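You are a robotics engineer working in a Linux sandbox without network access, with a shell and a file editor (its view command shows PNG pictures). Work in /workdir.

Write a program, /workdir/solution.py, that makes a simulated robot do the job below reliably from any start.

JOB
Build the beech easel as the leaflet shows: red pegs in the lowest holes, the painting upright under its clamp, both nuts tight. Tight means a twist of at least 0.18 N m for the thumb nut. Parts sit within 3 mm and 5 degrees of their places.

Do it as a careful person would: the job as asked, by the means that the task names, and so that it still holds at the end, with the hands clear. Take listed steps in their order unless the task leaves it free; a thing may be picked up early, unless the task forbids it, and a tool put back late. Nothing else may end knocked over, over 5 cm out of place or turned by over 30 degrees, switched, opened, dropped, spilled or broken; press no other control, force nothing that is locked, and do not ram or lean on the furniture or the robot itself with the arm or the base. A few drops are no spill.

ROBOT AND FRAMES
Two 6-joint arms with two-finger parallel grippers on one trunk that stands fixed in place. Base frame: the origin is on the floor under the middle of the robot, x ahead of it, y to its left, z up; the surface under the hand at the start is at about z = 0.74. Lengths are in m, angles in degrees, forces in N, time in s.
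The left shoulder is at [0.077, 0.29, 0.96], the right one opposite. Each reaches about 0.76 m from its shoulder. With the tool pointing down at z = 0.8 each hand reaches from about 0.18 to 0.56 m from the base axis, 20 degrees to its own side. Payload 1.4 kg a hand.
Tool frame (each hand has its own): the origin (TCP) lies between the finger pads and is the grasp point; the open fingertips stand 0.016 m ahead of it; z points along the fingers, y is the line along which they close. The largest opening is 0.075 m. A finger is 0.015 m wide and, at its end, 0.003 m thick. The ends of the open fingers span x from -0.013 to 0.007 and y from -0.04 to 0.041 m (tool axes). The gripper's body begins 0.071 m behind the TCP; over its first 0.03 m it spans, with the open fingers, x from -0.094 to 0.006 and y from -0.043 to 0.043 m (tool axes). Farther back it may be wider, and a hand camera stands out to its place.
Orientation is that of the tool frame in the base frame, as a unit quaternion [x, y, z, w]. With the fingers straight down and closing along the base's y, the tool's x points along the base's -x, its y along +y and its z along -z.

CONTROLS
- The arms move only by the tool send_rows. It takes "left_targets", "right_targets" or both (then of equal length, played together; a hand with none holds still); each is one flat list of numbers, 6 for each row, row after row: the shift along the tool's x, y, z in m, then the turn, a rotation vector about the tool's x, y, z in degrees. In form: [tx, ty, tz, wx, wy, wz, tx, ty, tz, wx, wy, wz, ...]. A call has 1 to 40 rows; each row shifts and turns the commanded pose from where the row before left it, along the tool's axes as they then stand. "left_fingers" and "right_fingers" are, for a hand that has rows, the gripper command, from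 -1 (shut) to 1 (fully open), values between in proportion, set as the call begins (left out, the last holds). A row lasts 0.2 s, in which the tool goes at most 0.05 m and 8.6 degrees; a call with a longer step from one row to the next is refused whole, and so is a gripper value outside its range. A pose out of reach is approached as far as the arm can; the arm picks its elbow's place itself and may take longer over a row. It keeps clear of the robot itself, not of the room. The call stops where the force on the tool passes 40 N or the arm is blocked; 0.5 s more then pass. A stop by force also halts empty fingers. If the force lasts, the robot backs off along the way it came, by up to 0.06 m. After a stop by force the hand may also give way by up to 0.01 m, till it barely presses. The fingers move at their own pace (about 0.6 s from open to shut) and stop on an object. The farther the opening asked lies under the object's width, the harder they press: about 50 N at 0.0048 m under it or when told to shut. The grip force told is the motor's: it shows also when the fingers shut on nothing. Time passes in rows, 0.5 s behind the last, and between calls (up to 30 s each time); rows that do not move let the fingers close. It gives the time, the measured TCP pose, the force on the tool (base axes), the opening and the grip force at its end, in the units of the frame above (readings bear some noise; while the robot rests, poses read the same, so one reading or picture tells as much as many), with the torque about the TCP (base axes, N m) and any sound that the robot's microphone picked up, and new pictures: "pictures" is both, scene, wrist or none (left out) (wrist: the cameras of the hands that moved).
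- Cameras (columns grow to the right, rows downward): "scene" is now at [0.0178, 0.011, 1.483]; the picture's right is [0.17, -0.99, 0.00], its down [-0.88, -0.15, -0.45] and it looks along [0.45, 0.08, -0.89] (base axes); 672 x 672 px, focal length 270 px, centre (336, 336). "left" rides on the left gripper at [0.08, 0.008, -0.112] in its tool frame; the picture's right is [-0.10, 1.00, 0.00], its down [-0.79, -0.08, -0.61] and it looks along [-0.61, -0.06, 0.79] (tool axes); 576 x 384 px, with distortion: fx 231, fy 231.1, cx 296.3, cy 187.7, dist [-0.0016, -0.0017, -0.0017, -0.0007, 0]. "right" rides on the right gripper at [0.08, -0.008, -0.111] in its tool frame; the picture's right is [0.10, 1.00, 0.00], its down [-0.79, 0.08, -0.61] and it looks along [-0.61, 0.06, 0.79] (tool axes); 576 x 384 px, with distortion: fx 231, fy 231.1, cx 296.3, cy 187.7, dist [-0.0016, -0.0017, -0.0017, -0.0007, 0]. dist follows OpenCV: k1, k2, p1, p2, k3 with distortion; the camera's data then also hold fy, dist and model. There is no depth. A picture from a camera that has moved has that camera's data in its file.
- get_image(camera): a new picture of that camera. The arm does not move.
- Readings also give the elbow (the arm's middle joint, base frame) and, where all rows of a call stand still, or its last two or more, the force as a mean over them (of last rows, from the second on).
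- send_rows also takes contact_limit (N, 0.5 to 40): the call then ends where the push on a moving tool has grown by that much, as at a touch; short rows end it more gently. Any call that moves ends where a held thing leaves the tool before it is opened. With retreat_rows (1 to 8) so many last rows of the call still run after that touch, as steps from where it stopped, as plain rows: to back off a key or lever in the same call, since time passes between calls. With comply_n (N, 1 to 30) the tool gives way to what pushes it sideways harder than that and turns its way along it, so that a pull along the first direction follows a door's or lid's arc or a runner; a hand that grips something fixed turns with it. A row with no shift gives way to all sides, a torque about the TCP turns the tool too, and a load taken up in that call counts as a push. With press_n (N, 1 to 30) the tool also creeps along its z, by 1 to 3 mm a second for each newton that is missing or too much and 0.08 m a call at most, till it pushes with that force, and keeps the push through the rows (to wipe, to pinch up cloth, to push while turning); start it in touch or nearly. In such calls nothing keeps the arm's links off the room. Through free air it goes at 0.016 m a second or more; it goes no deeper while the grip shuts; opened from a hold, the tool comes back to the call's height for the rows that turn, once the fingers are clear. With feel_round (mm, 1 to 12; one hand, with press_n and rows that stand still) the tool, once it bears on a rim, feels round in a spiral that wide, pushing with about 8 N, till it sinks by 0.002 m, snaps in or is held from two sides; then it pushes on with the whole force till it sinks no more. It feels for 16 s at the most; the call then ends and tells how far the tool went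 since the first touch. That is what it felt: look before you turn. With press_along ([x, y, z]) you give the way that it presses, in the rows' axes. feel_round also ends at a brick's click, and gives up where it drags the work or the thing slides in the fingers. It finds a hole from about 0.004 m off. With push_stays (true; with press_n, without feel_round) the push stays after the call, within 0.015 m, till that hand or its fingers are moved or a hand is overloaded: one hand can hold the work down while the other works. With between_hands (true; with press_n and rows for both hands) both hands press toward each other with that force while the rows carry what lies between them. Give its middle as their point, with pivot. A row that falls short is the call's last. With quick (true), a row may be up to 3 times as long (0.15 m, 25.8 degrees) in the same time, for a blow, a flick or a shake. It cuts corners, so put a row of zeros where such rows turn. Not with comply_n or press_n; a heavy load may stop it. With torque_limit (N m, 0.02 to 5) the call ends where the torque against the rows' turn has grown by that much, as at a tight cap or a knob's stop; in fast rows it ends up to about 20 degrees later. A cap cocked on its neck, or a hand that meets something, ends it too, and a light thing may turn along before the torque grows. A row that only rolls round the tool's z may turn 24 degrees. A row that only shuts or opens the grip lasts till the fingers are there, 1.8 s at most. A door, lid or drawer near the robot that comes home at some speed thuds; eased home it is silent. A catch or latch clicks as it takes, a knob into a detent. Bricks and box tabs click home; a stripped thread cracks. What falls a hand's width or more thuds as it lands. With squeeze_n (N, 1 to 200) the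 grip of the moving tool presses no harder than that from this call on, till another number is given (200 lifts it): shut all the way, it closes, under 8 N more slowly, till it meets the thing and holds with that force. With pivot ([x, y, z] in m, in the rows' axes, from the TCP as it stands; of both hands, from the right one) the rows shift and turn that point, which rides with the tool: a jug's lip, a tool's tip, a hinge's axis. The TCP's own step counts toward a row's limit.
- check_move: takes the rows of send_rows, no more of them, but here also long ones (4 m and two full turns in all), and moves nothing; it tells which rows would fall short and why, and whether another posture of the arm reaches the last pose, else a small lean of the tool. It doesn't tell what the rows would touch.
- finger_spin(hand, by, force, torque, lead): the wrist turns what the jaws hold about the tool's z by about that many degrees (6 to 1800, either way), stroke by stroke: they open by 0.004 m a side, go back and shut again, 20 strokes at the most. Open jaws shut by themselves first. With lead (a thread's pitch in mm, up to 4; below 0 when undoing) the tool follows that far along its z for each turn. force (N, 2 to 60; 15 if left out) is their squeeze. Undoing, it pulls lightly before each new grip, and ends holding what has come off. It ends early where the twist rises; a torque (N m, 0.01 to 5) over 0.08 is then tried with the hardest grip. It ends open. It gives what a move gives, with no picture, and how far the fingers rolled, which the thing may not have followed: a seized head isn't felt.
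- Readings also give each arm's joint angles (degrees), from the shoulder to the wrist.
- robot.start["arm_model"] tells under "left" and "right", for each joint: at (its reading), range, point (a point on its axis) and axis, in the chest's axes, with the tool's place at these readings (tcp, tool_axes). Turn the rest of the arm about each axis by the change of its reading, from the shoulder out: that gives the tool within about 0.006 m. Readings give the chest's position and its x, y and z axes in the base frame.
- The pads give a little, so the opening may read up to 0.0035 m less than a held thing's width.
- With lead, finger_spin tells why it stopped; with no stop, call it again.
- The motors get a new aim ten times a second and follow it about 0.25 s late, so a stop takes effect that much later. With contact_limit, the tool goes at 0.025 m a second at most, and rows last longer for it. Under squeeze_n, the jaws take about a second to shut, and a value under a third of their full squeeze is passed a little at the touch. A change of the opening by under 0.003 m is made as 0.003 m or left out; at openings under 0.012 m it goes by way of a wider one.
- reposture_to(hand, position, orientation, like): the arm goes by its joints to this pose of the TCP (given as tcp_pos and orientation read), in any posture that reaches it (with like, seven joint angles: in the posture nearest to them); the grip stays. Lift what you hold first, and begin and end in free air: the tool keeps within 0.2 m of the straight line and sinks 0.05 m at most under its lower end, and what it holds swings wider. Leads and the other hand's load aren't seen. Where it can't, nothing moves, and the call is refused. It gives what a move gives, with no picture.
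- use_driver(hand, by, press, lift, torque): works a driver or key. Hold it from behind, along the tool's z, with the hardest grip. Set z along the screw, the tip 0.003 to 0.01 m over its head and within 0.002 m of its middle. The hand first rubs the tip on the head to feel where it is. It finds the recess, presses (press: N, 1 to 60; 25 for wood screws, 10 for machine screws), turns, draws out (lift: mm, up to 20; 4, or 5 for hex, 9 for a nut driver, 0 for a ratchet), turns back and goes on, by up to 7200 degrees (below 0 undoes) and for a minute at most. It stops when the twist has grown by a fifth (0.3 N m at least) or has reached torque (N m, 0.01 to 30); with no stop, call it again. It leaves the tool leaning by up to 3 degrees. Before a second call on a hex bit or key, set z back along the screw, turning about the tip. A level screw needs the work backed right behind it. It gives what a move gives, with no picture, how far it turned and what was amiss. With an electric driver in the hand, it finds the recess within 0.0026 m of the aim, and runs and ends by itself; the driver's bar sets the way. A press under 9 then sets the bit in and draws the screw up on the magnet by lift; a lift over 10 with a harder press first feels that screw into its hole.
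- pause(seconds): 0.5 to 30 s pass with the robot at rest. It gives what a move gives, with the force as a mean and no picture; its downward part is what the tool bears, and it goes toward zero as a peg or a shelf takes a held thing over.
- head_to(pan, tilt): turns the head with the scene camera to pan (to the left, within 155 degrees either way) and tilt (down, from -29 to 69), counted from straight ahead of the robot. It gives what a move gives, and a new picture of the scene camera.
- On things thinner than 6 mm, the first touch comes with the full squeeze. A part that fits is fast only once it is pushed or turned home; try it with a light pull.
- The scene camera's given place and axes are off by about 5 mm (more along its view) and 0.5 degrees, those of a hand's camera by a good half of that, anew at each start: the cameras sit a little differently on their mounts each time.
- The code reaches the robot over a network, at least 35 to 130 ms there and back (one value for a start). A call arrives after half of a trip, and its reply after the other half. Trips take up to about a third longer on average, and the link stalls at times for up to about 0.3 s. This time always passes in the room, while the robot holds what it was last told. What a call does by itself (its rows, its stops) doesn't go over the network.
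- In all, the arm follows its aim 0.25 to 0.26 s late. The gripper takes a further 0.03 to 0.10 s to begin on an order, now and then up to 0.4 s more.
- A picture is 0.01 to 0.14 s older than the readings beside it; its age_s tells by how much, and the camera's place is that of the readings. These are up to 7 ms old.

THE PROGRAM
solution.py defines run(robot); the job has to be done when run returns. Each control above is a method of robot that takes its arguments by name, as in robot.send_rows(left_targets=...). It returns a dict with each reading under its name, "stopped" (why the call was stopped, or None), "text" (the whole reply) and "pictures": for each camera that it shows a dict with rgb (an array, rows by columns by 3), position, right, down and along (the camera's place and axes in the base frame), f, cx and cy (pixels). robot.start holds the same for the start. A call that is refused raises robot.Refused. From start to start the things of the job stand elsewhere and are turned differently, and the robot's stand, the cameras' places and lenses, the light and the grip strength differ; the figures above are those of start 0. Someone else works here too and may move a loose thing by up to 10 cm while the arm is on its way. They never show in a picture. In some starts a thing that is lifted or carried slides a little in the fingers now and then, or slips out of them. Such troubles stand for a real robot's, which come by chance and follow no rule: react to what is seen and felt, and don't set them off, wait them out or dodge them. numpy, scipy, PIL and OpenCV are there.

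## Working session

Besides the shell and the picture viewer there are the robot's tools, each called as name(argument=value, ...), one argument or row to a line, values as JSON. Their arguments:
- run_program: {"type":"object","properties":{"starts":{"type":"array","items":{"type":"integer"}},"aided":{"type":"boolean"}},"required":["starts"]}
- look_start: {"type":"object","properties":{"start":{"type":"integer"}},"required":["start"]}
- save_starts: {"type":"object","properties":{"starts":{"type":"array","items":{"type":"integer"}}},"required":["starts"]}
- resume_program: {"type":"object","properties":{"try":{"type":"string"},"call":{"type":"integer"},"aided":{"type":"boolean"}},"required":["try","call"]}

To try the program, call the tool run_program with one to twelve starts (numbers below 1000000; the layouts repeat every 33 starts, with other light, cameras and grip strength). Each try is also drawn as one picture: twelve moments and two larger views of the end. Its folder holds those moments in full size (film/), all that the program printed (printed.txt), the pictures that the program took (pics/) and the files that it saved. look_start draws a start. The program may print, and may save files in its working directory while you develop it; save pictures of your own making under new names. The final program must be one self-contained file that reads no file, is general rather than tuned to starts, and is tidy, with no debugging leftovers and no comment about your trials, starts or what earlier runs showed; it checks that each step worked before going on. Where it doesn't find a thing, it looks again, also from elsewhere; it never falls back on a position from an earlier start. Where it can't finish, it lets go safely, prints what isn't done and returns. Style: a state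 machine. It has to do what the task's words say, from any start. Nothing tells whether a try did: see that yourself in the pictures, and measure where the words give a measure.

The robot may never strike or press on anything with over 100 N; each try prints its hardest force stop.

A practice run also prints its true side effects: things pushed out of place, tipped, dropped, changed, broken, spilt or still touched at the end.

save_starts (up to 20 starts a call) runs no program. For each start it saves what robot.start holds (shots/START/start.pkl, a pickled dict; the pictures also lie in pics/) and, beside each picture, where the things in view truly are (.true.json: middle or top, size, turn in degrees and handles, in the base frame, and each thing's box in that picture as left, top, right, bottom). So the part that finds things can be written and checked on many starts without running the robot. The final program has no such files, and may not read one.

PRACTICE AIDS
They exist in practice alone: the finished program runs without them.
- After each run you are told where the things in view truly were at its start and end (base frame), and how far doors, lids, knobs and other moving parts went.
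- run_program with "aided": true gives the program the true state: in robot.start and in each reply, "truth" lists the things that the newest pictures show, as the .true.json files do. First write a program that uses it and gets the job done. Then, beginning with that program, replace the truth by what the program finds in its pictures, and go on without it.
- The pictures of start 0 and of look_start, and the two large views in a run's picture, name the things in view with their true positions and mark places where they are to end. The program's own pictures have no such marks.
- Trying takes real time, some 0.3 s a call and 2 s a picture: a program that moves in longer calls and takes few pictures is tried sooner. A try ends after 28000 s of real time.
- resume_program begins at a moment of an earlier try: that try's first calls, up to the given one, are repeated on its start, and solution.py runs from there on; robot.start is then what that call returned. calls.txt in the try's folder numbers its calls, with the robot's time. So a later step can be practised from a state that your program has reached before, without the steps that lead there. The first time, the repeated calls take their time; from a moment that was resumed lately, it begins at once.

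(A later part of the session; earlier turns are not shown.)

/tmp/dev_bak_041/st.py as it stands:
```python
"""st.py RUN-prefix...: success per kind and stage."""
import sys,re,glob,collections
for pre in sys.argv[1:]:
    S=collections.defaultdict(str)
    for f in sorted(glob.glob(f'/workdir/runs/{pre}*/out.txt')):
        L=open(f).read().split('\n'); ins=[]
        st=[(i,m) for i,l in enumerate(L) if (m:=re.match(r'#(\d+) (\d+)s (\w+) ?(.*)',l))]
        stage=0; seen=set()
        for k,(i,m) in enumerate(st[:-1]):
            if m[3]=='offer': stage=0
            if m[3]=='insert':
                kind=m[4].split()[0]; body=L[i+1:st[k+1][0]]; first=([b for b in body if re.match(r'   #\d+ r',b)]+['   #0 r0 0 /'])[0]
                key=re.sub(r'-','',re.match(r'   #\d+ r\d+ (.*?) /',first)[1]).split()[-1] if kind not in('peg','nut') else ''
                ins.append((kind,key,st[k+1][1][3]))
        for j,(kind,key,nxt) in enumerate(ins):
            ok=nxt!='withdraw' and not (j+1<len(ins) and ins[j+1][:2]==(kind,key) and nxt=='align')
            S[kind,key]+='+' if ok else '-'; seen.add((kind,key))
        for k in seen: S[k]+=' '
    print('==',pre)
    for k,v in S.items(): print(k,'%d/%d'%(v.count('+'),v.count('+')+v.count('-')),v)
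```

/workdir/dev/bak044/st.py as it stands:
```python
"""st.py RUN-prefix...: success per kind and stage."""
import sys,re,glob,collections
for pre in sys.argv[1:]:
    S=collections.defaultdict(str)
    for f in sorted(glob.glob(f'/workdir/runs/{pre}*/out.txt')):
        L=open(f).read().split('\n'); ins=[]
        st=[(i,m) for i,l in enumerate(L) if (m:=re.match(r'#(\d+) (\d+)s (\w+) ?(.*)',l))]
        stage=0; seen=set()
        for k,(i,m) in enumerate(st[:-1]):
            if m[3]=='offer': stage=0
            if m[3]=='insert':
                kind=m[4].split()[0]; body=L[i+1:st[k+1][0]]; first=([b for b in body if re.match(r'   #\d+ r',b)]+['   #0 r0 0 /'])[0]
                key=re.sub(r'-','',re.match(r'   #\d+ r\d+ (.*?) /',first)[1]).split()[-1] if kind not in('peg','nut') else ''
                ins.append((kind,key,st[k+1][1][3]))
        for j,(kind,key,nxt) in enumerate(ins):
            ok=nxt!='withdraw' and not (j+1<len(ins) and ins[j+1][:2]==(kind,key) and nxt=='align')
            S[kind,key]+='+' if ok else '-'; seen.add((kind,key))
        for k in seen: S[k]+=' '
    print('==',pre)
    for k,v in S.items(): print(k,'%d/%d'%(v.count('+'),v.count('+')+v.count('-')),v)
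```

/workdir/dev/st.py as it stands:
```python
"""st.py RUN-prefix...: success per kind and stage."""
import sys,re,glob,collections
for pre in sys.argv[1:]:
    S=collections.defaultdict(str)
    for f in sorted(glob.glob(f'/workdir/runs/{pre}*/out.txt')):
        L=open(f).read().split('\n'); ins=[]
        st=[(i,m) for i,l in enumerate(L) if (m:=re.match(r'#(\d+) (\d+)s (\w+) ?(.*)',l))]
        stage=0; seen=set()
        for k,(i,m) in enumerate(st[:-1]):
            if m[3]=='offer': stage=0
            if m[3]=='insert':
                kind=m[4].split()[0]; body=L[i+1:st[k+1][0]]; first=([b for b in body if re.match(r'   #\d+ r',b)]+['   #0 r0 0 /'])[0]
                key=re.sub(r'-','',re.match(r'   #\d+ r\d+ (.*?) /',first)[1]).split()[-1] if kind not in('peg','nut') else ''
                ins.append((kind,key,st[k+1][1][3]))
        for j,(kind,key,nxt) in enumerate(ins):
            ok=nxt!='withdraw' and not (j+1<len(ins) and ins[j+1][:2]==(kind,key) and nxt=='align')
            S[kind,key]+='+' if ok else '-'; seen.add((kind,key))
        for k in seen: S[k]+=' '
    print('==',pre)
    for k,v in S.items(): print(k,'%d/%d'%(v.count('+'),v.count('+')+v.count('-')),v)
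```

run_program(
  starts=[1,2,3,6,7,8,9,10,11,16,19,22],
  aided=true,
)

```text
start 1: the program ran to its end; ended at 3395 s after 1329 calls; force stops 0; side effects: none; picture: runs/046_start1/film.png
truly, at the start (base frame, m): easel sill middle [0.465, 0.065, 0.754], turned 43.0 degrees; easel foot middle [0.406, 0.19, 0.754], turned -100.0 degrees; easel foot middle [0.389, -0.092, 0.754], turned -63.0 degrees; dipper rail middle [0.191, 0.054, 0.754], turned -76.0 degrees; dipper cup middle [0.293, -0.179, 0.757], turned 167.0 degrees; easel upright middle [0.411, 0.25, 0.752], turned -90.0 degrees; ledge peg middle [0.278, 0.145, 0.748], turned -90.0 degrees; easel upright middle [0.396, 0.285, 0.752], turned -90.0 degrees; ledge peg middle [0.212, 0.226, 0.748], turned -68.0 degrees; easel ledge middle [0.452, -0.194, 0.751], turned -176.0 degrees; small canvas painting middle [0.476, 0.45, 0.79], turned -14.0 degrees; canvas clamp middle [0.436, -0.335, 0.751], turned 136.0 degrees; head rail middle [0.455, 0.391, 0.746], turned 4.0 degrees; thumb nut middle [0.259, -0.381, 0.749], turned 100.0 degrees; thumb nut middle [0.303, 0.087, 0.749], turned 176.0 degrees; leaflet middle [0.691, -0.045, 0.873], turned -82.0 degrees
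truly, at the end (base frame, m): easel sill middle [0.483, -0.151, 0.754], turned -44.0 degrees; easel foot middle [0.487, -0.228, 0.754], turned -44.0 degrees; easel foot middle [0.406, -0.15, 0.754], turned -44.0 degrees; dipper rail middle [0.389, -0.25, 0.757], turned -44.0 degrees; dipper cup middle [0.383, -0.256, 0.772], turned -59.0 degrees; easel upright middle [0.418, -0.138, 0.869], turned -44.0 degrees; easel upright middle [0.498, -0.215, 0.869], turned -45.0 degrees; easel ledge middle [0.451, -0.184, 0.809], turned -44.0 degrees; small canvas painting middle [0.443, -0.194, 0.863], turned -45.0 degrees; canvas clamp middle [0.451, -0.184, 0.918], turned -44.0 degrees; head rail middle [0.459, -0.177, 0.974], turned -44.0 degrees; thumb nut middle [0.418, -0.139, 0.989], turned -89.0 degrees; thumb nut middle [0.498, -0.216, 0.989], turned -118.0 degrees
Not done: peg (does not sit right), peg (may not be pushed home).
WALL 5726 cpu 669 {'call': 2879, 'pic': 1732}
VERDICT foot 0,1,0 | foot 0,1,0 | dipp 1,1,0 t3 | cup 1,1,0 t3 | upri 0,0,1 | upri -1,1,1 | peg 0,0,0 | ledg 0,0,0 | pain 1,-1,-1 | clam 0,0,0 t2 | head 1,1,0 | nut 1,0,-1 | nut 0,0,-1

start 2: the program ran to its end; ended at 3314 s after 1123 calls; force stops 0; side effects: none; picture: runs/046_start2/film.png
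truly, at the start (base frame, m): easel sill middle [0.667, -0.086, 0.754], turned 103.0 degrees; easel foot middle [0.543, 0.064, 0.754], turned -77.0 degrees; easel foot middle [0.528, -0.103, 0.754], turned -16.0 degrees; dipper rail middle [0.415, -0.105, 0.754], turned -83.0 degrees; dipper cup middle [0.473, -0.386, 0.757], turned -108.0 degrees; easel upright middle [0.602, 0.128, 0.752], turned -87.0 degrees; ledge peg middle [0.407, 0.046, 0.748], turned -115.0 degrees; easel upright middle [0.536, 0.182, 0.752], turned -91.0 degrees; ledge peg middle [0.394, 0.095, 0.748], turned -66.0 degrees; easel ledge middle [0.481, -0.257, 0.751], turned -169.0 degrees; small canvas painting middle [0.653, 0.321, 0.79], turned -17.0 degrees; canvas clamp middle [0.59, -0.369, 0.751], turned 175.0 degrees; head rail middle [0.597, 0.244, 0.746], turned -174.0 degrees; thumb nut middle [0.398, -0.365, 0.749], turned 171.0 degrees; thumb nut middle [0.566, -0.456, 0.749], turned -68.0 degrees
truly, at the end (base frame, m): easel sill middle [0.699, -0.258, 0.754], turned 90.0 degrees; easel foot middle [0.67, -0.168, 0.839], turned -34.0 degrees; easel foot middle [0.577, -0.106, 0.845], turned -34.0 degrees; dipper rail middle [0.641, -0.104, 0.767], turned -34.0 degrees; easel upright middle [0.607, -0.26, 0.804], turned -34.0 degrees; ledge peg middle [0.766, -0.543, 0.748], turned -168.0 degrees; easel upright middle [0.514, -0.198, 0.81], turned -34.0 degrees; ledge peg middle [0.481, -0.17, 0.748], turned 85.0 degrees; easel ledge middle [0.593, -0.182, 0.823], turned -29.0 degrees; small canvas painting middle [0.635, -0.267, 0.784], turned -39.0 degrees; canvas clamp middle [0.538, -0.26, 0.777], turned -38.0 degrees; head rail middle [0.506, -0.306, 0.76], turned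 -34.0 degrees; thumb nut middle [0.451, -0.286, 0.757], turned 57.0 degrees
Trouble: the right arm stopped: stopped in row 5 (right hand): the held thing left the tool; the commanded pose is now the measured one.
Trouble: the fingers do not get round the head rail.
Trouble: the nut does not run down.
Trouble: the nut does not run down.
Trouble: the nut is not to be seen.
Trouble: the nut is not to be seen.
WALL 5325 cpu 869 {'call': 2427, 'pic': 1525}
VERDICT

start 3: the program ran to its end; ended at 1913 s after 604 calls; force stops 0; side effects: none; picture: runs/046_start3/film.png
truly, at the start (base frame, m): easel sill middle [0.44, -0.038, 0.754], turned -166.0 degrees; easel foot middle [0.417, 0.198, 0.754], turned 78.0 degrees; easel foot middle [0.559, -0.313, 0.754], turned 145.0 degrees; dipper rail middle [0.359, 0.067, 0.754], turned 180.0 degrees; dipper cup middle [0.324, -0.288, 0.757], turned -111.0 degrees; easel upright middle [0.47, 0.133, 0.752], turned -91.0 degrees; ledge peg middle [0.251, 0.169, 0.748], turned -83.0 degrees; easel upright middle [0.528, 0.314, 0.752], turned -74.0 degrees; ledge peg middle [0.238, 0.206, 0.748], turned -86.0 degrees; easel ledge middle [0.434, -0.171, 0.751], turned 0.0 degrees; small canvas painting middle [0.44, 0.408, 0.79], turned -25.0 degrees; canvas clamp middle [0.431, -0.337, 0.751], turned -93.0 degrees; head rail middle [0.591, 0.497, 0.746], turned 162.0 degrees; thumb nut middle [0.261, -0.114, 0.749], turned -136.0 degrees; thumb nut middle [0.281, -0.232, 0.749], turned -82.0 degrees
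truly, at the end (base frame, m): easel sill middle [0.449, -0.158, 0.754], turned 148.0 degrees; easel foot middle [0.467, -0.233, 0.754], turned -33.0 degrees; easel foot middle [0.372, -0.173, 0.754], turned -33.0 degrees; dipper rail middle [0.374, -0.273, 0.758], turned -32.0 degrees; dipper cup middle [0.239, -0.314, 0.757], turned 71.0 degrees; easel upright middle [0.381, -0.159, 0.868], turned -32.0 degrees; ledge peg middle [0.377, -0.167, 0.79], turned -33.0 degrees; easel upright middle [0.476, -0.218, 0.868], turned -34.0 degrees; ledge peg middle [0.471, -0.226, 0.79], turned -31.0 degrees; easel ledge middle [0.343, -0.465, 0.751], turned -61.0 degrees; small canvas painting middle [0.44, 0.408, 0.79], turned -25.0 degrees; canvas clamp middle [0.447, -0.45, 0.751], turned -59.0 degrees; head rail middle [0.591, 0.497, 0.746], turned 162.0 degrees; thumb nut middle [0.261, -0.114, 0.749], turned -136.0 degrees; thumb nut middle [0.24, -0.235, 0.749], turned -82.0 degrees
Trouble: the peg is not where it seems to be.
Trouble: no way to take the peg.
Trouble: no way to take the peg.
Trouble: no way to take the peg.
Trouble: no way to take the peg.
Trouble: no way to take the peg.
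WALL 2814 cpu 381 {'call': 1128, 'pic': 919}
VERDICT foot -1,-1,0 | foot -1,0,0 | dipp -3,0,1 | upri -1,-1,-1 | peg 0,0,0 | upri -1,0,-1 | peg -1,-1,0

start 6: the program ran to its end; ended at 3114 s after 1258 calls; force stops 0; side effects: none; picture: runs/046_start6/film.png
truly, at the start (base frame, m): easel sill middle [0.592, -0.063, 0.754], turned 122.0 degrees; easel foot middle [0.457, 0.07, 0.754], turned -85.0 degrees; easel foot middle [0.585, -0.228, 0.754], turned -97.0 degrees; dipper rail middle [0.413, -0.062, 0.754], turned 134.0 degrees; dipper cup middle [0.389, -0.178, 0.757], turned -97.0 degrees; easel upright middle [0.485, 0.13, 0.752], turned -92.0 degrees; ledge peg middle [0.296, 0.049, 0.748], turned -104.0 degrees; easel upright middle [0.614, 0.209, 0.752], turned -86.0 degrees; ledge peg middle [0.282, 0.135, 0.748], turned -90.0 degrees; easel ledge middle [0.475, -0.326, 0.751], turned -6.0 degrees; small canvas painting middle [0.513, 0.343, 0.79], turned 3.0 degrees; canvas clamp middle [0.553, -0.443, 0.751], turned 154.0 degrees; head rail middle [0.352, 0.243, 0.746], turned -71.0 degrees; thumb nut middle [0.326, -0.221, 0.749], turned -153.0 degrees; thumb nut middle [0.286, -0.093, 0.749], turned -1.0 degrees
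truly, at the end (base frame, m): easel sill middle [0.458, -0.167, 0.754], turned 138.0 degrees; easel foot middle [0.464, -0.244, 0.754], turned -41.0 degrees; easel foot middle [0.381, -0.17, 0.754], turned -41.0 degrees; dipper rail middle [0.367, -0.269, 0.757], turned -42.0 degrees; dipper cup middle [0.361, -0.276, 0.772], turned 147.0 degrees; easel upright middle [0.393, -0.157, 0.868], turned -42.0 degrees; easel upright middle [0.476, -0.231, 0.868], turned -42.0 degrees; easel ledge middle [0.427, -0.201, 0.809], turned -42.0 degrees; small canvas painting middle [0.413, -0.211, 0.863], turned -42.0 degrees; canvas clamp middle [0.427, -0.201, 0.922], turned -42.0 degrees; head rail middle [0.435, -0.194, 0.974], turned 139.0 degrees; thumb nut middle [0.393, -0.157, 0.989], turned 121.0 degrees; thumb nut middle [0.476, -0.231, 0.989], turned 95.0 degrees
Done: the easel is built.
WALL 5566 cpu 638 {'call': 2940, 'pic': 1537}
VERDICT foot 0,0,0 | foot 1,0,0 | dipp 1,1,0 t3 | cup 1,0,0 t3 | upri 1,0,-1 | upri 0,1,-1 | peg 0,-1,0 | ledg 0,0,0 t3 | pain -4,-5,-1 t3 | clam 0,0,4 t3 | head 1,1,0 | nut 1,0,-1 | nut 0,1,-1

start 7: the program ran to its end; ended at 3408 s after 1298 calls; force stops 0; side effects: none; picture: runs/046_start7/film.png
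truly, at the start (base frame, m): easel sill middle [0.569, -0.083, 0.754], turned 28.0 degrees; easel foot middle [0.493, 0.086, 0.754], turned 102.0 degrees; easel foot middle [0.373, -0.103, 0.754], turned 91.0 degrees; dipper rail middle [0.37, -0.006, 0.754], turned -3.0 degrees; dipper cup middle [0.486, -0.183, 0.757], turned 88.0 degrees; easel upright middle [0.495, 0.146, 0.752], turned -89.0 degrees; ledge peg middle [0.4, 0.197, 0.748], turned -71.0 degrees; easel upright middle [0.58, 0.215, 0.752], turned -76.0 degrees; ledge peg middle [0.287, 0.126, 0.748], turned -71.0 degrees; easel ledge middle [0.401, -0.241, 0.751], turned -92.0 degrees; small canvas painting middle [0.547, 0.295, 0.79], turned 7.0 degrees; canvas clamp middle [0.659, -0.414, 0.751], turned 143.0 degrees; head rail middle [0.456, 0.375, 0.746], turned 8.0 degrees; thumb nut middle [0.321, -0.397, 0.749], turned -27.0 degrees; thumb nut middle [0.6, -0.188, 0.749], turned 144.0 degrees
truly, at the end (base frame, m): easel sill middle [0.509, -0.133, 0.754], turned -38.0 degrees; easel foot middle [0.521, -0.21, 0.754], turned -37.0 degrees; easel foot middle [0.433, -0.142, 0.754], turned -37.0 degrees; dipper rail middle [0.427, -0.243, 0.758], turned -38.0 degrees; dipper cup middle [0.422, -0.25, 0.772], turned -173.0 degrees; easel upright middle [0.443, -0.128, 0.868], turned -37.0 degrees; easel upright middle [0.532, -0.197, 0.868], turned -39.0 degrees; easel ledge middle [0.481, -0.17, 0.807], turned -38.0 degrees; small canvas painting middle [0.475, -0.179, 0.862], turned -38.0 degrees; canvas clamp middle [0.481, -0.17, 0.917], turned -38.0 degrees; head rail middle [0.487, -0.163, 0.974], turned -38.0 degrees; thumb nut middle [0.443, -0.128, 0.989], turned 111.0 degrees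; thumb nut middle [0.532, -0.197, 0.989], turned -168.0 degrees
Trouble: the right arm stopped: stopped in row 5 (right hand): the held thing left the tool; the commanded pose is now the measured one.
Trouble: the nut does not run down.
Trouble: no free way for the right arm.
Not done: peg (may not be pushed home), peg (may not be pushed home).
WALL 6002 cpu 706 {'call': 3257, 'pic': 1610}
VERDICT foot 1,0,0 | foot 2,-1,0 | dipp 3,0,1 | cup 3,0,0 | upri 1,0,-1 | peg 1,-8,-1 | upri 2,0,-1 | ledg 1,0,-2 | pain 2,1,-2 | clam 1,0,-1 | head 1,-1,0 | nut 1,0,-1 | nut 2,0,-1

start 8: the program ran to its end; ended at 341 s after 27 calls; force stops 0; side effects: none; picture: runs/046_start8/film.png
truly, at the start (base frame, m): easel sill middle [0.548, 0.031, 0.754], turned -152.0 degrees; easel foot middle [0.446, 0.127, 0.754], turned -87.0 degrees; easel foot middle [0.467, -0.08, 0.754], turned -92.0 degrees; dipper rail middle [0.262, -0.071, 0.754], turned -111.0 degrees; dipper cup middle [0.374, 0.06, 0.757], turned 151.0 degrees; easel upright middle [0.428, 0.181, 0.752], turned -94.0 degrees; ledge peg middle [0.245, 0.12, 0.748], turned -103.0 degrees; easel upright middle [0.465, 0.238, 0.752], turned -96.0 degrees; ledge peg middle [0.315, 0.103, 0.748], turned -73.0 degrees; easel ledge middle [0.544, -0.257, 0.751], turned -6.0 degrees; small canvas painting middle [0.522, 0.354, 0.79], turned 2.0 degrees; canvas clamp middle [0.576, -0.394, 0.751], turned -98.0 degrees; head rail middle [0.482, 0.29, 0.746], turned 2.0 degrees; thumb nut middle [0.338, -0.281, 0.749], turned 139.0 degrees; thumb nut middle [0.416, -0.146, 0.749], turned -92.0 degrees
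truly, at the end (base frame, m): easel sill middle [0.548, 0.031, 0.754], turned -152.0 degrees; easel foot middle [0.446, 0.127, 0.754], turned -87.0 degrees; easel foot middle [0.467, -0.08, 0.754], turned -92.0 degrees; dipper rail middle [0.262, -0.071, 0.754], turned -111.0 degrees; dipper cup middle [0.374, 0.06, 0.757], turned 151.0 degrees; easel upright middle [0.428, 0.181, 0.752], turned -94.0 degrees; ledge peg middle [0.245, 0.12, 0.748], turned -103.0 degrees; easel upright middle [0.465, 0.238, 0.752], turned -96.0 degrees; ledge peg middle [0.315, 0.103, 0.748], turned -73.0 degrees; easel ledge middle [0.544, -0.257, 0.751], turned -6.0 degrees; small canvas painting middle [0.522, 0.354, 0.79], turned 2.0 degrees; canvas clamp middle [0.576, -0.394, 0.751], turned -98.0 degrees; head rail middle [0.482, 0.29, 0.746], turned 2.0 degrees; thumb nut middle [0.338, -0.281, 0.749], turned 139.0 degrees; thumb nut middle [0.416, -0.146, 0.749], turned -92.0 degrees
  return _methods._mean(a, axis=axis, dtype=dtype,
  ret = ret.dtype.type(ret / rcount)
Trouble: there is no place within reach to build the easel.
Trouble: there is no place within reach to build the easel.
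Trouble: there is no place within reach to build the easel.
Trouble: there is no place within reach to build the easel.
Trouble: there is no place within reach to build the easel.
Trouble: there is no place within reach to build the easel.
Trouble: there is no place within reach to build the easel.
WALL 734 cpu 238 {'call': 35, 'pic': 127}

start 9: the program ran to its end; ended at 3426 s after 1340 calls; force stops 0; side effects: none; picture: runs/046_start9/film.png
truly, at the start (base frame, m): easel sill middle [0.516, -0.137, 0.754], turned -114.0 degrees; easel foot middle [0.345, -0.133, 0.754], turned 2.0 degrees; easel foot middle [0.446, -0.337, 0.754], turned -90.0 degrees; dipper rail middle [0.266, -0.2, 0.754], turned 99.0 degrees; dipper cup middle [0.327, -0.469, 0.757], turned -23.0 degrees; easel upright middle [0.47, 0.027, 0.752], turned -80.0 degrees; ledge peg middle [0.28, -0.045, 0.748], turned -77.0 degrees; easel upright middle [0.456, 0.086, 0.752], turned -89.0 degrees; ledge peg middle [0.26, 0.09, 0.748], turned -112.0 degrees; easel ledge middle [0.455, -0.395, 0.751], turned 0.0 degrees; small canvas painting middle [0.539, 0.232, 0.79], turned -36.0 degrees; canvas clamp middle [0.462, -0.479, 0.751], turned -4.0 degrees; head rail middle [0.339, 0.21, 0.746], turned -171.0 degrees; thumb nut middle [0.42, -0.235, 0.749], turned 64.0 degrees; thumb nut middle [0.399, -0.569, 0.749], turned 10.0 degrees
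truly, at the end (base frame, m): easel sill middle [0.509, -0.154, 0.754], turned 115.0 degrees; easel foot middle [0.485, -0.228, 0.754], turned -64.0 degrees; easel foot middle [0.437, -0.127, 0.754], turned -64.0 degrees; dipper rail middle [0.386, -0.214, 0.757], turned -65.0 degrees; dipper cup middle [0.378, -0.218, 0.772], turned 98.0 degrees; easel upright middle [0.453, -0.119, 0.868], turned -64.0 degrees; ledge peg middle [0.492, -0.224, 0.79], turned -62.0 degrees; easel upright middle [0.501, -0.22, 0.868], turned -66.0 degrees; ledge peg middle [0.43, -0.134, 0.783], turned -79.0 degrees; easel ledge middle [0.467, -0.174, 0.807], turned -64.0 degrees; small canvas painting middle [0.456, -0.178, 0.861], turned -65.0 degrees; canvas clamp middle [0.468, -0.174, 0.916], turned -65.0 degrees; head rail middle [0.476, -0.17, 0.974], turned 115.0 degrees; thumb nut middle [0.501, -0.22, 0.989], turned 165.0 degrees; thumb nut middle [0.453, -0.119, 0.989], turned 105.0 degrees
Trouble: the right arm stopped: stopped in row 5 (right hand): the held thing left the tool; the commanded pose is now the measured one.
Not done: painting (does not sit right), peg (may not be pushed home).
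WALL 5970 cpu 771 {'call': 3082, 'pic': 1612}
VERDICT foot 1,0,0 | foot 1,-1,0 | dipp 2,1,0 t2 | cup 3,0,0 t2 | upri 1,0,-1 | peg 0,0,0 | upri 0,1,-1 | peg 4,-18,-7 | ledg 0,0,-2 t2 | pain -1,0,-3 t2 | clam 1,1,-2 t2 | head 1,0,0 | nut 0,1,-1 | nut 1,0,-1

start 10: the program ran to its end; ended at 2897 s after 1109 calls; force stops 0; side effects: none; picture: runs/046_start10/film.png
truly, at the start (base frame, m): easel sill middle [0.52, -0.113, 0.754], turned -84.0 degrees; easel foot middle [0.345, 0.308, 0.754], turned 134.0 degrees; easel foot middle [0.596, -0.124, 0.754], turned -12.0 degrees; dipper rail middle [0.31, -0.108, 0.754], turned 101.0 degrees; dipper cup middle [0.437, -0.116, 0.757], turned 171.0 degrees; easel upright middle [0.529, 0.05, 0.752], turned -72.0 degrees; ledge peg middle [0.41, -0.066, 0.748], turned -94.0 degrees; easel upright middle [0.526, 0.131, 0.752], turned -88.0 degrees; ledge peg middle [0.326, 0.036, 0.748], turned -123.0 degrees; easel ledge middle [0.549, -0.337, 0.751], turned 20.0 degrees; small canvas painting middle [0.62, 0.289, 0.79], turned -21.0 degrees; canvas clamp middle [0.534, -0.507, 0.751], turned -119.0 degrees; head rail middle [0.574, 0.212, 0.746], turned 9.0 degrees; thumb nut middle [0.355, -0.481, 0.749], turned -47.0 degrees; thumb nut middle [0.291, -0.377, 0.749], turned 171.0 degrees
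truly, at the end (base frame, m): easel sill middle [0.463, -0.152, 0.754], turned -38.0 degrees; easel foot middle [0.475, -0.228, 0.754], turned -38.0 degrees; easel foot middle [0.387, -0.16, 0.754], turned -38.0 degrees; dipper rail middle [0.38, -0.26, 0.757], turned -38.0 degrees; dipper cup middle [0.374, -0.267, 0.772], turned -106.0 degrees; easel upright middle [0.397, -0.147, 0.868], turned -37.0 degrees; easel upright middle [0.485, -0.214, 0.868], turned -39.0 degrees; easel ledge middle [0.435, -0.188, 0.809], turned -38.0 degrees; small canvas painting middle [0.426, -0.197, 0.863], turned -38.0 degrees; canvas clamp middle [0.435, -0.188, 0.918], turned -38.0 degrees; head rail middle [0.441, -0.18, 0.974], turned -37.0 degrees; thumb nut middle [0.397, -0.147, 0.989], turned 113.0 degrees; thumb nut middle [0.485, -0.214, 0.989], turned -78.0 degrees
Done: the easel is built.
WALL 4929 cpu 561 {'call': 2599, 'pic': 1331}
VERDICT foot 0,1,0 | foot 1,0,0 | dipp 1,1,0 t3 | cup 1,0,0 t3 | upri 1,0,-1 | peg 0,1,0 | upri 0,1,-1 | ledg 0,1,0 | pain -1,0,-1 | clam 0,1,0 t2 | head 0,1,0 | nut 1,0,-1 | nut 0,1,-1

start 11: the program ran to its end; ended at 3121 s after 1279 calls; force stops 0; side effects: none; picture: runs/046_start11/film.png
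truly, at the start (base frame, m): easel sill middle [0.538, -0.124, 0.754], turned -17.0 degrees; easel foot middle [0.455, -0.033, 0.754], turned 82.0 degrees; easel foot middle [0.303, -0.49, 0.754], turned 34.0 degrees; dipper rail middle [0.245, -0.113, 0.754], turned -98.0 degrees; dipper cup middle [0.302, -0.289, 0.757], turned -159.0 degrees; easel upright middle [0.47, 0.074, 0.752], turned -90.0 degrees; ledge peg middle [0.315, 0.025, 0.748], turned -67.0 degrees; easel upright middle [0.367, 0.127, 0.752], turned -88.0 degrees; ledge peg middle [0.373, 0.021, 0.748], turned -74.0 degrees; easel ledge middle [0.522, -0.233, 0.751], turned -2.0 degrees; small canvas painting middle [0.496, 0.262, 0.79], turned -2.0 degrees; canvas clamp middle [0.557, -0.35, 0.751], turned -161.0 degrees; head rail middle [0.449, 0.212, 0.746], turned -8.0 degrees; thumb nut middle [0.375, -0.161, 0.749], turned -158.0 degrees; thumb nut middle [0.406, -0.088, 0.749], turned -101.0 degrees
truly, at the end (base frame, m): easel sill middle [0.482, -0.144, 0.754], turned -32.0 degrees; easel foot middle [0.501, -0.219, 0.754], turned -32.0 degrees; easel foot middle [0.407, -0.159, 0.754], turned -32.0 degrees; dipper rail middle [0.409, -0.26, 0.757], turned -32.0 degrees; dipper cup middle [0.405, -0.268, 0.772], turned -16.0 degrees; easel upright middle [0.416, -0.145, 0.868], turned -32.0 degrees; easel upright middle [0.51, -0.204, 0.868], turned -33.0 degrees; ledge peg middle [0.41, -0.153, 0.79], turned -37.0 degrees; easel ledge middle [0.458, -0.183, 0.809], turned -32.0 degrees; small canvas painting middle [0.452, -0.194, 0.863], turned -32.0 degrees; canvas clamp middle [0.458, -0.183, 0.918], turned -32.0 degrees; head rail middle [0.463, -0.174, 0.974], turned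 149.0 degrees; thumb nut middle [0.51, -0.204, 0.989], turned 144.0 degrees; thumb nut middle [0.416, -0.145, 0.989], turned -46.0 degrees
Done: the easel is built.
WALL 5355 cpu 578 {'call': 2799, 'pic': 1543}
VERDICT foot 0,0,0 | foot 0,1,0 | dipp 0,0,0 t2 | cup 0,0,0 t2 | upri 1,0,-1 | peg 0,0,0 | upri 0,0,-1 | peg 0,0,0 | ledg 0,1,0 t2 | pain 1,0,-1 t2 | clam 0,1,0 t3 | head 0,1,0 | nut 0,0,-1 | nut 1,0,-1

start 16: the program ran to its end; ended at 3248 s after 1139 calls; force stops 0; side effects: none; picture: runs/046_start16/film.png
truly, at the start (base frame, m): easel sill middle [0.429, -0.157, 0.754], turned 89.0 degrees; easel foot middle [0.453, 0.017, 0.754], turned 102.0 degrees; easel foot middle [0.288, -0.007, 0.754], turned 173.0 degrees; dipper rail middle [0.529, -0.132, 0.754], turned 63.0 degrees; dipper cup middle [0.387, -0.347, 0.757], turned -132.0 degrees; easel upright middle [0.401, 0.144, 0.752], turned -92.0 degrees; ledge peg middle [0.229, 0.093, 0.748], turned -79.0 degrees; easel upright middle [0.396, 0.185, 0.752], turned -90.0 degrees; ledge peg middle [0.214, 0.151, 0.748], turned -112.0 degrees; easel ledge middle [0.303, -0.23, 0.751], turned -24.0 degrees; small canvas painting middle [0.331, 0.345, 0.79], turned -35.0 degrees; canvas clamp middle [0.528, -0.371, 0.751], turned 131.0 degrees; head rail middle [0.475, 0.247, 0.746], turned -11.0 degrees; thumb nut middle [0.188, -0.077, 0.749], turned 108.0 degrees; thumb nut middle [0.348, -0.055, 0.749], turned -59.0 degrees; leaflet middle [0.72, -0.043, 0.873], turned -91.0 degrees
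truly, at the end (base frame, m): easel sill middle [0.468, -0.123, 0.754], turned -28.0 degrees; easel foot middle [0.394, -0.144, 0.754], turned -27.0 degrees; easel foot middle [0.493, -0.196, 0.754], turned -27.0 degrees; dipper rail middle [0.405, -0.245, 0.758], turned -28.0 degrees; dipper cup middle [0.401, -0.252, 0.772], turned 19.0 degrees; easel upright middle [0.501, -0.181, 0.868], turned -29.0 degrees; easel upright middle [0.402, -0.128, 0.869], turned -28.0 degrees; ledge peg middle [0.397, -0.136, 0.79], turned -32.0 degrees; easel ledge middle [0.447, -0.163, 0.809], turned -28.0 degrees; small canvas painting middle [0.44, -0.173, 0.863], turned -29.0 degrees; canvas clamp middle [0.447, -0.164, 0.918], turned -28.0 degrees; head rail middle [0.451, -0.156, 0.974], turned -28.0 degrees; thumb nut middle [0.188, -0.077, 0.749], turned 108.0 degrees; thumb nut middle [0.501, -0.181, 0.989], turned 9.0 degrees
Trouble: the right arm stopped: stopped in row 5 (right hand): the held thing left the tool; the commanded pose is now the measured one.
Trouble: the right arm stopped: stopped in row 2 (right hand): the held thing left the tool; the commanded pose is now the measured one.
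Trouble: the nut does not run down.
Not done: peg (may not be pushed home).
WALL 5389 cpu 771 {'call': 2562, 'pic': 1575}
VERDICT foot 1,0,0 | foot 0,1,0 | dipp 2,0,1 | cup 1,0,0 | upri 0,1,-1 | upri 0,1,1 | peg -1,0,0 | ledg 0,1,0 | pain -1,1,-1 | clam 1,0,0 t2 | head 0,-1,0 | nut 0,1,-1

start 19: the program ran to its end; ended at 3201 s after 1223 calls; force stops 0; side effects: none; picture: runs/046_start19/film.png
truly, at the start (base frame, m): easel sill middle [0.684, -0.163, 0.754], turned 88.0 degrees; easel foot middle [0.637, 0.407, 0.754], turned -71.0 degrees; easel foot middle [0.317, -0.088, 0.754], turned 11.0 degrees; dipper rail middle [0.459, -0.109, 0.754], turned -22.0 degrees; dipper cup middle [0.429, 0.097, 0.757], turned 136.0 degrees; easel upright middle [0.604, 0.073, 0.752], turned -65.0 degrees; ledge peg middle [0.326, 0.087, 0.748], turned -71.0 degrees; easel upright middle [0.585, 0.177, 0.752], turned -82.0 degrees; ledge peg middle [0.385, 0.032, 0.748], turned -60.0 degrees; easel ledge middle [0.541, -0.268, 0.751], turned -2.0 degrees; small canvas painting middle [0.67, 0.271, 0.79], turned 3.0 degrees; canvas clamp middle [0.699, -0.422, 0.751], turned -93.0 degrees; head rail middle [0.418, 0.242, 0.746], turned -6.0 degrees; thumb nut middle [0.321, -0.222, 0.749], turned -119.0 degrees; thumb nut middle [0.453, -0.389, 0.749], turned 178.0 degrees
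truly, at the end (base frame, m): easel sill middle [0.476, -0.149, 0.754], turned -39.0 degrees; easel foot middle [0.486, -0.224, 0.754], turned -40.0 degrees; easel foot middle [0.398, -0.155, 0.754], turned -40.0 degrees; dipper rail middle [0.389, -0.255, 0.758], turned -39.0 degrees; dipper cup middle [0.383, -0.261, 0.772], turned 156.0 degrees; easel upright middle [0.409, -0.142, 0.868], turned -39.0 degrees; ledge peg middle [0.401, -0.152, 0.789], turned -45.0 degrees; easel upright middle [0.496, -0.211, 0.868], turned -40.0 degrees; easel ledge middle [0.447, -0.184, 0.809], turned -39.0 degrees; small canvas painting middle [0.439, -0.193, 0.863], turned -39.0 degrees; canvas clamp middle [0.447, -0.184, 0.918], turned -39.0 degrees; head rail middle [0.453, -0.176, 0.974], turned 142.0 degrees; thumb nut middle [0.496, -0.211, 0.989], turned -8.0 degrees; thumb nut middle [0.409, -0.142, 0.989], turned -26.0 degrees
Not done: peg (may not be pushed home), peg (may not be pushed home).
WALL 5425 cpu 664 {'call': 2775, 'pic': 1531}
VERDICT foot -1,1,0 | foot -1,0,0 | dipp -1,0,1 | cup -2,0,0 | upri 0,0,-1 | peg 0,-4,-1 | upri -1,1,-1 | peg -1,-2,0 | ledg -1,1,0 | pain -1,1,-1 | clam -1,1,0 t2 | head -1,1,0 | nut -1,1,-1 | nut 0,0,-1

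start 22: the program ran to its end; ended at 3661 s after 1520 calls; force stops 0; side effects: none; picture: runs/046_start22/film.png
truly, at the start (base frame, m): easel sill middle [0.486, -0.075, 0.754], turned -50.0 degrees; easel foot middle [0.441, 0.065, 0.754], turned -86.0 degrees; easel foot middle [0.237, -0.22, 0.754], turned -81.0 degrees; dipper rail middle [0.214, -0.035, 0.754], turned 72.0 degrees; dipper cup middle [0.371, -0.01, 0.757], turned 141.0 degrees; easel upright middle [0.426, 0.122, 0.752], turned -88.0 degrees; ledge peg middle [0.258, 0.092, 0.748], turned -83.0 degrees; easel upright middle [0.462, 0.209, 0.752], turned -99.0 degrees; ledge peg middle [0.294, 0.178, 0.748], turned -113.0 degrees; easel ledge middle [0.441, -0.243, 0.751], turned -4.0 degrees; small canvas painting middle [0.467, 0.316, 0.79], turned -20.0 degrees; canvas clamp middle [0.535, -0.371, 0.751], turned 140.0 degrees; head rail middle [0.256, 0.327, 0.746], turned -71.0 degrees; thumb nut middle [0.229, -0.386, 0.749], turned -172.0 degrees; thumb nut middle [0.199, -0.307, 0.749], turned -115.0 degrees; leaflet middle [0.702, -0.051, 0.873], turned -93.0 degrees
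truly, at the end (base frame, m): easel sill middle [0.482, -0.148, 0.754], turned 141.0 degrees; easel foot middle [0.492, -0.224, 0.754], turned -39.0 degrees; easel foot middle [0.406, -0.154, 0.754], turned -39.0 degrees; dipper rail middle [0.396, -0.254, 0.757], turned -39.0 degrees; dipper cup middle [0.391, -0.261, 0.772], turned -172.0 degrees; easel upright middle [0.417, -0.141, 0.868], turned -39.0 degrees; easel upright middle [0.503, -0.211, 0.868], turned -40.0 degrees; ledge peg middle [0.409, -0.15, 0.789], turned -43.0 degrees; easel ledge middle [0.453, -0.184, 0.809], turned -39.0 degrees; small canvas painting middle [0.445, -0.192, 0.863], turned -40.0 degrees; canvas clamp middle [0.453, -0.184, 0.918], turned -39.0 degrees; head rail middle [0.46, -0.175, 0.974], turned 141.0 degrees; thumb nut middle [0.417, -0.141, 0.989], turned -108.0 degrees; thumb nut middle [0.503, -0.211, 0.989], turned -57.0 degrees
Not done: peg (may not be pushed home).
WALL 6291 cpu 721 {'call': 3441, 'pic': 1713}
VERDICT foot 0,1,0 | foot 1,1,0 | dipp 0,1,0 t3 | cup 0,0,0 t3 | upri 1,1,-1 | peg 0,0,0 | upri 0,1,-1 | peg 1,-2,-1 | ledg 0,0,0 t2 | pain -1,1,-1 t2 | clam 0,0,0 t2 | head 0,1,0 | nut 1,1,-1 | nut 0,1,-1
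```

```bash
cd /workdir; python3 dev/st.py 046; for s in 1 6 7 9 10 11 16 19 22; do echo "== $s"; grep -E "^#[0-9]+ [0-9]+s tend|poke #|^#[0-9]+ [0-9]+s (tight)|Trouble" runs/046_start$s/out.txt | awk '/poke #/{c++; if(c%2==0) printf "%s",substr($0,8); next} /tend/{printf "\n%s %s",$1,$2; next} {printf "\n  %s",substr($0,1,60)}' | sed 's/  */ /g'; echo; done
```

```text
== 046
('foot', '33.3') 27/27 +++ ++ +++ ++ +++ ++ ++ ++ +++ ++ +++ 
('foot', '19.9') 22/45 +---+ ++ -+---+ +-+ +----+ -+-+ +--+ ++ +----+ ++ +---+ 
('dipper', '29.5') 11/22 ---+ -+ --+ + + + ---+ -+ -+ + + 
('dipper', '30.5') 11/13 + + + + + + -+ + + -+ + 
('dipper', '17') 11/13 + + + + -+ + + -+ + + + 
('upright', '24') 22/40 ++ -+--+ ++ ++ -++ +---+ +----+ -+-+ ++ ----++ -++ 
('peg', '') 25/25 ++++ ++ +++ ++ ++ ++ ++ ++ ++ ++ ++ 
('ledge', '194.7') 10/10 + + + + + + + + + + 
('ledge', '172.9') 10/14 + + + + + + --+ + --+ + 
('painting', '9.5') 15/15 + + +++ + + + + + + ++++ 
('clamp', '78.7') 10/10 + + + + + + + + + + 
('clamp', '56.9') 10/10 + + + + + + + + + + 
('head', '24.3') 10/12 --+ + + + + + + + + + 
('nut', '') 21/32 ---++ ++ ++ +++ ++ + ++ +----+ +++ ----++ 
('cup', '10.7') 9/9 + + + + + + + + + 
== 1

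#807 2057s #820 tip [ 0.3 -1. 0.5] out -0.1 F [-0. -1. -1.]
#822 2113s #830 tip [ 1.8 -0.8 2.8] out -0.9 F [ 0. -1. 0.]
 #1005 2549s tight nut right seat 0
#1009 2553s #1021 tip [-0.2 -0.3 2.7] out -0.4 F [-1. -2. 1.]
#1023 2608s #1033 tip [-4. -1.1 -0.1] out 0.0 F [ 0. -2. 2.]
 #1238 3126s tight nut right seat 1
#1280 3233s #1291 tip [-1.8 -1. -1.1] out -2.8 F [-1. -2. -0.]
#1293 3285s #1300 tip [-1. -5.1 1.1] out 0.2 F [-1. -2. -0.]
#1302 3319s #1312 tip [ 1.4 -4.8 1.7] out 0.4 F [ 1. -1. 0.]
#1314 3352s #1324 tip [-2.7 -1.8 -4.1] out 0.1 F [-0. -1. -3.]
== 6

#686 1756s #696 tip [-1.3 1.9 1.7] out 0.1 F [-0. -1. 1.]
#698 1802s #706 tip [3. 3. 2.8] out -2.9 F [-0. -1. -1.]
 #914 2261s tight nut right seat 0
#918 2265s #926 tip [-0.9 2.2 1.3] out -0.5 F [-0. -1. -1.]
#928 2307s #936 tip [1. 2.3 1.4] out -1.8 F [ 0. -2. -1.]
 #1189 2909s tight nut right seat 1
#1218 2987s #1231 tip [-2.2 1.9 2.2] out 0.0 F [-1. -1. 0.]
#1233 3042s #1243 tip [-2.2 2.2 1.3] out 1.1 F [-1. -2. -0.]
#1245 3073s #1253 tip [3.1 1.4 1.1] out -0.8 F [ 0. -1. -0.]
== 7

 Trouble: the right arm stopped: stopped in row 5 (right hand
#710 1852s #723 tip [-0.4 0.8 1.3] out -0.2 F [ 0. -1. 1.]
#725 1907s #732 tip [2.6 1.1 1.3] out -1.0 F [-0. -1. 1.]
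 #909 2342s tight nut right seat 0
#913 2347s #923 tip [ 0.2 -3.5 0.7] out -1.0 F [-1. -2. 0.]
#925 2394s #932 tip [ 0.2 -0.9 1.5] out 3.0 F [-1. -3. 1.]
#934 2421s #942 tip [-3.6 1.5 2.2] out -1.7 F [-0. -2. 0.]
#944 2451s #952 tip [ 3.8 -3.8 1.6] out -0.4 F [-1. -2. 0.]
#954 2484s #961 tip [-0.6 2.7 3.2] out -3.5 F [-0. -2. 1.]
 Trouble: the nut does not run down.
 #1190 3042s tight nut right seat 1
#1220 3132s #1232 tip [-1.9 -7.8 0.5] out 0.1 F [-0. -2. -0.]
#1234 3189s #1241 tip [-1.4 -7.7 -0. ] out 0.3 F [ 1. -1. -1.]
#1243 3223s #1251 tip [-11. -5. 0.7] out 4.9 F [ 1. -1. 1.]
#1253 3255s #1263 tip [ 2.3 -9.4 -1. ] out -0.4 F [ 1. -2. 0.]
#1265 3292s #1275 tip [ 0.1 -8.7 1.6] out -0.4 F [-0. -2. 2.]
#1277 3325s #1288 tip [-3.5 -6. -3.5] out 4.6 F [-0. -1. -3.]
 Trouble: no free way for the right arm.
== 9

#725 1824s #736 tip [0.2 1.3 2.1] out -1.4 F [-2. -0. -1.]
#738 1880s #745 tip [1.5 1.1 2.2] out 1.0 F [-0. -2. 0.]
 #959 2411s tight nut right seat 0
#963 2415s #973 tip [-4.7 1.5 -0. ] out -1.6 F [ 1. -1. -1.]
#975 2463s #982 tip [-0.5 -4. -1.8] out 2.2 F [ 0. -2. -0.]
#984 2493s #991 tip [-0.8 -3.9 -0.5] out 0.1 F [-1. -2. 0.]
#993 2522s #1003 tip [-1. -3.4 0.4] out -1.9 F [ 2. -1. -0.]
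 #1246 3118s tight nut right seat 1
 Trouble: the right arm stopped: stopped in row 5 (right hand
#1286 3225s #1296 tip [1. 0.9 0.8] out -0.5 F [ 1. -1. -1.]
#1298 3276s #1308 tip [ 4. -15. 1.1] out -0.6 F [ 0. -1. 1.]
#1310 3311s #1320 tip [-0.5 -4.9 2.8] out 0.4 F [-1. -3. -0.]
#1322 3343s #1334 tip [-0.1 -1.9 3.4] out -1.2 F [ 0. -2. -1.]
== 10

#625 1658s #638 tip [ 1. 0. -0.4] out -0.8 F [-1. -1. -1.]
#640 1707s #649 tip [-1. 0.2 1. ] out -0.4 F [-1. -1. 0.]
 #775 2057s tight nut right seat 0
#779 2062s #790 tip [3.8 0.3 2.6] out -0.9 F [ 0. -2. -0.]
#792 2115s #799 tip [-1.6 0.6 0.8] out -0.5 F [ 1. -1. -1.]
 #1033 2649s tight nut right seat 1
#1063 2744s #1073 tip [ 2. -2.9 1.2] out 1.8 F [-1. -1. 0.]
#1075 2799s #1083 tip [-0.9 -2.5 -0.7] out 1.6 F [-0. -2. -1.]
#1085 2824s #1094 tip [ 0.1 -0.7 3.5] out 0.0 F [-1. -1. -1.]
#1096 2852s #1104 tip [-2.1 -0. 0.1] out -1.0 F [-2. -2. 1.]
== 11

#818 2000s #828 tip [-0.6 0.3 2. ] out -1.1 F [-1. -1. -0.]
#830 2047s #840 tip [-2.8 0.9 -0.2] out -1.1 F [ 0. -2. -0.]
 #1009 2449s tight nut right seat 0
#1013 2454s #1024 tip [2.4 0.2 2.6] out -1.7 F [-0. -0. -0.]
#1026 2504s #1033 tip [-2.3 0.8 -0.2] out -0.0 F [-0. -1. 0.]
 #1216 2927s tight nut right seat 1
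#1245 3006s #1255 tip [-2.3 -2. -1.6] out -0.3 F [-0. -2. 0.]
#1257 3052s #1264 tip [-2.7 0.7 0.8] out -0.2 F [-1. -1. 1.]
#1266 3075s #1274 tip [-1.4 0.5 -0.3] out -0.2 F [ 1. -2. 1.]
== 16

 Trouble: the right arm stopped: stopped in row 5 (right hand
#632 1738s #643 tip [ 0.2 -1.7 -0.4] out -0.1 F [-2. -2. -0.]
#645 1792s #652 tip [ 0.3 -1.8 0.2] out -0.2 F [ 1. -2. -1.]
#654 1823s #663 tip [-1.4 -2. 0.3] out -0.1 F [ 0. -1. 1.]
#665 1856s #673 tip [-0.4 -2.9 0.5] out -0.5 F [-0. -1. -0.]
#675 1887s #682 tip [ 2. -1.9 0.2] out 0.5 F [ 0. -3. 1.]
#684 1914s #692 tip [ 1.2 -1.4 1.8] out 0.4 F [-0. -2. -0.]
 Trouble: the right arm stopped: stopped in row 2 (right hand
 #792 2251s tight nut right seat 0
 Trouble: the nut does not run down.
#809 2292s #820 tip [-2.5 -2.4 -1.9] out -1.9 F [ 1. -3. 0.]
#822 2351s #831 tip [-0.7 -2.1 2.2] out -0.8 F [ 0. -2. 0.]
#833 2384s #842 tip [-0.7 -2. 1.9] out -1.7 F [ 0. -1. -2.]
#844 2418s #851 tip [-0.2 -2. -0.2] out -1.6 F [-0. -2. -0.]
#853 2447s #860 tip [-1.6 -2.2 -0.9] out -2.0 F [-1. -1. -0.]
#862 2474s #871 tip [ 0.1 -2.2 0.5] out -0.9 F [-1. -2. -1.]
 #1058 2994s tight nut right seat 1
#1088 3081s #1100 tip [-5.5 -8.7 -0.4] out -1.1 F [-1. -2. 1.]
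#1102 3131s #1112 tip [-0.7 -5.9 0.9] out 1.9 F [-1. -2. -0.]
#1114 3166s #1122 tip [-1.1 -3.4 -0.4] out 2.0 F [ 0. -2. -1.]
#1124 3199s #1134 tip [-2. -1.3 0.4] out -0.3 F [-0. -1. -0.]
== 19

#696 1847s #706 tip [0.8 0.2 1.4] out -0.7 F [-1. -2. -1.]
#708 1895s #716 tip [0.7 0.6 2.1] out -0.3 F [ 0. -1. 1.]
 #881 2307s tight nut right seat 0
#885 2312s #894 tip [-1.9 -0.8 -0.7] out 0.3 F [-0. -1. -0.]
#896 2360s #903 tip [-0.3 -1.5 0.3] out -0.4 F [ 1. -2. 0.]
#905 2394s #912 tip [-1.3 0.4 1.6] out -0.2 F [-0. -2. 1.]
 #1124 2892s tight nut right seat 1
#1159 2996s #1170 tip [-2.1 -5.2 -2.3] out 0.4 F [ 0. -2. 0.]
#1172 3048s #1180 tip [-2. -4.6 -0.6] out 0.3 F [-1. -2. -1.]
#1182 3074s #1189 tip [-0.9 -3.8 1.5] out 2.0 F [-1. -2. -0.]
#1191 3097s #1200 tip [-0.8 -4.8 0. ] out 0.1 F [-1. -2. -0.]
#1202 3133s #1209 tip [-2.6 -3.6 0.9] out 0.1 F [-0. -2. -0.]
#1211 3161s #1218 tip [-4. -2.5 0.6] out -1.6 F [ 0. -2. -0.]
== 22

#751 1879s #762 tip [-0.6 -0.5 0.9] out -0.0 F [-1. -1. -0.]
#764 1930s #772 tip [-2.4 -0.2 0.6] out -0.0 F [-1. -2. 0.]
 #1124 2613s tight nut right seat 0
#1128 2617s #1139 tip [-0.1 -2.6 0.1] out 0.4 F [-1. -1. -0.]
#1141 2669s #1151 tip [-2.2 -1.9 -0.9] out -0.3 F [ 1. -2. -2.]
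#1153 2702s #1160 tip [ 0.3 -0.7 2.9] out -0.5 F [-0. -1. 0.]
#1162 2728s #1172 tip [-2.8 -0.3 0.8] out -0.3 F [-1. -1. -0.]
 #1436 3392s tight nut right seat 1
#1478 3515s #1488 tip [ 1.8 -5.1 0.7] out 0.0 F [ 0. -1. 1.]
#1490 3569s #1497 tip [ 1.3 -4.6 1.5] out 0.2 F [ 0. -2. 0.]
#1499 3594s #1506 tip [ 0.5 -3.5 3.5] out 0.3 F [ 1. -1. -1.]
#1508 3622s #1515 tip [ 0.1 -0.5 0.7] out 0.8 F [ 1. -2. -0.]
```

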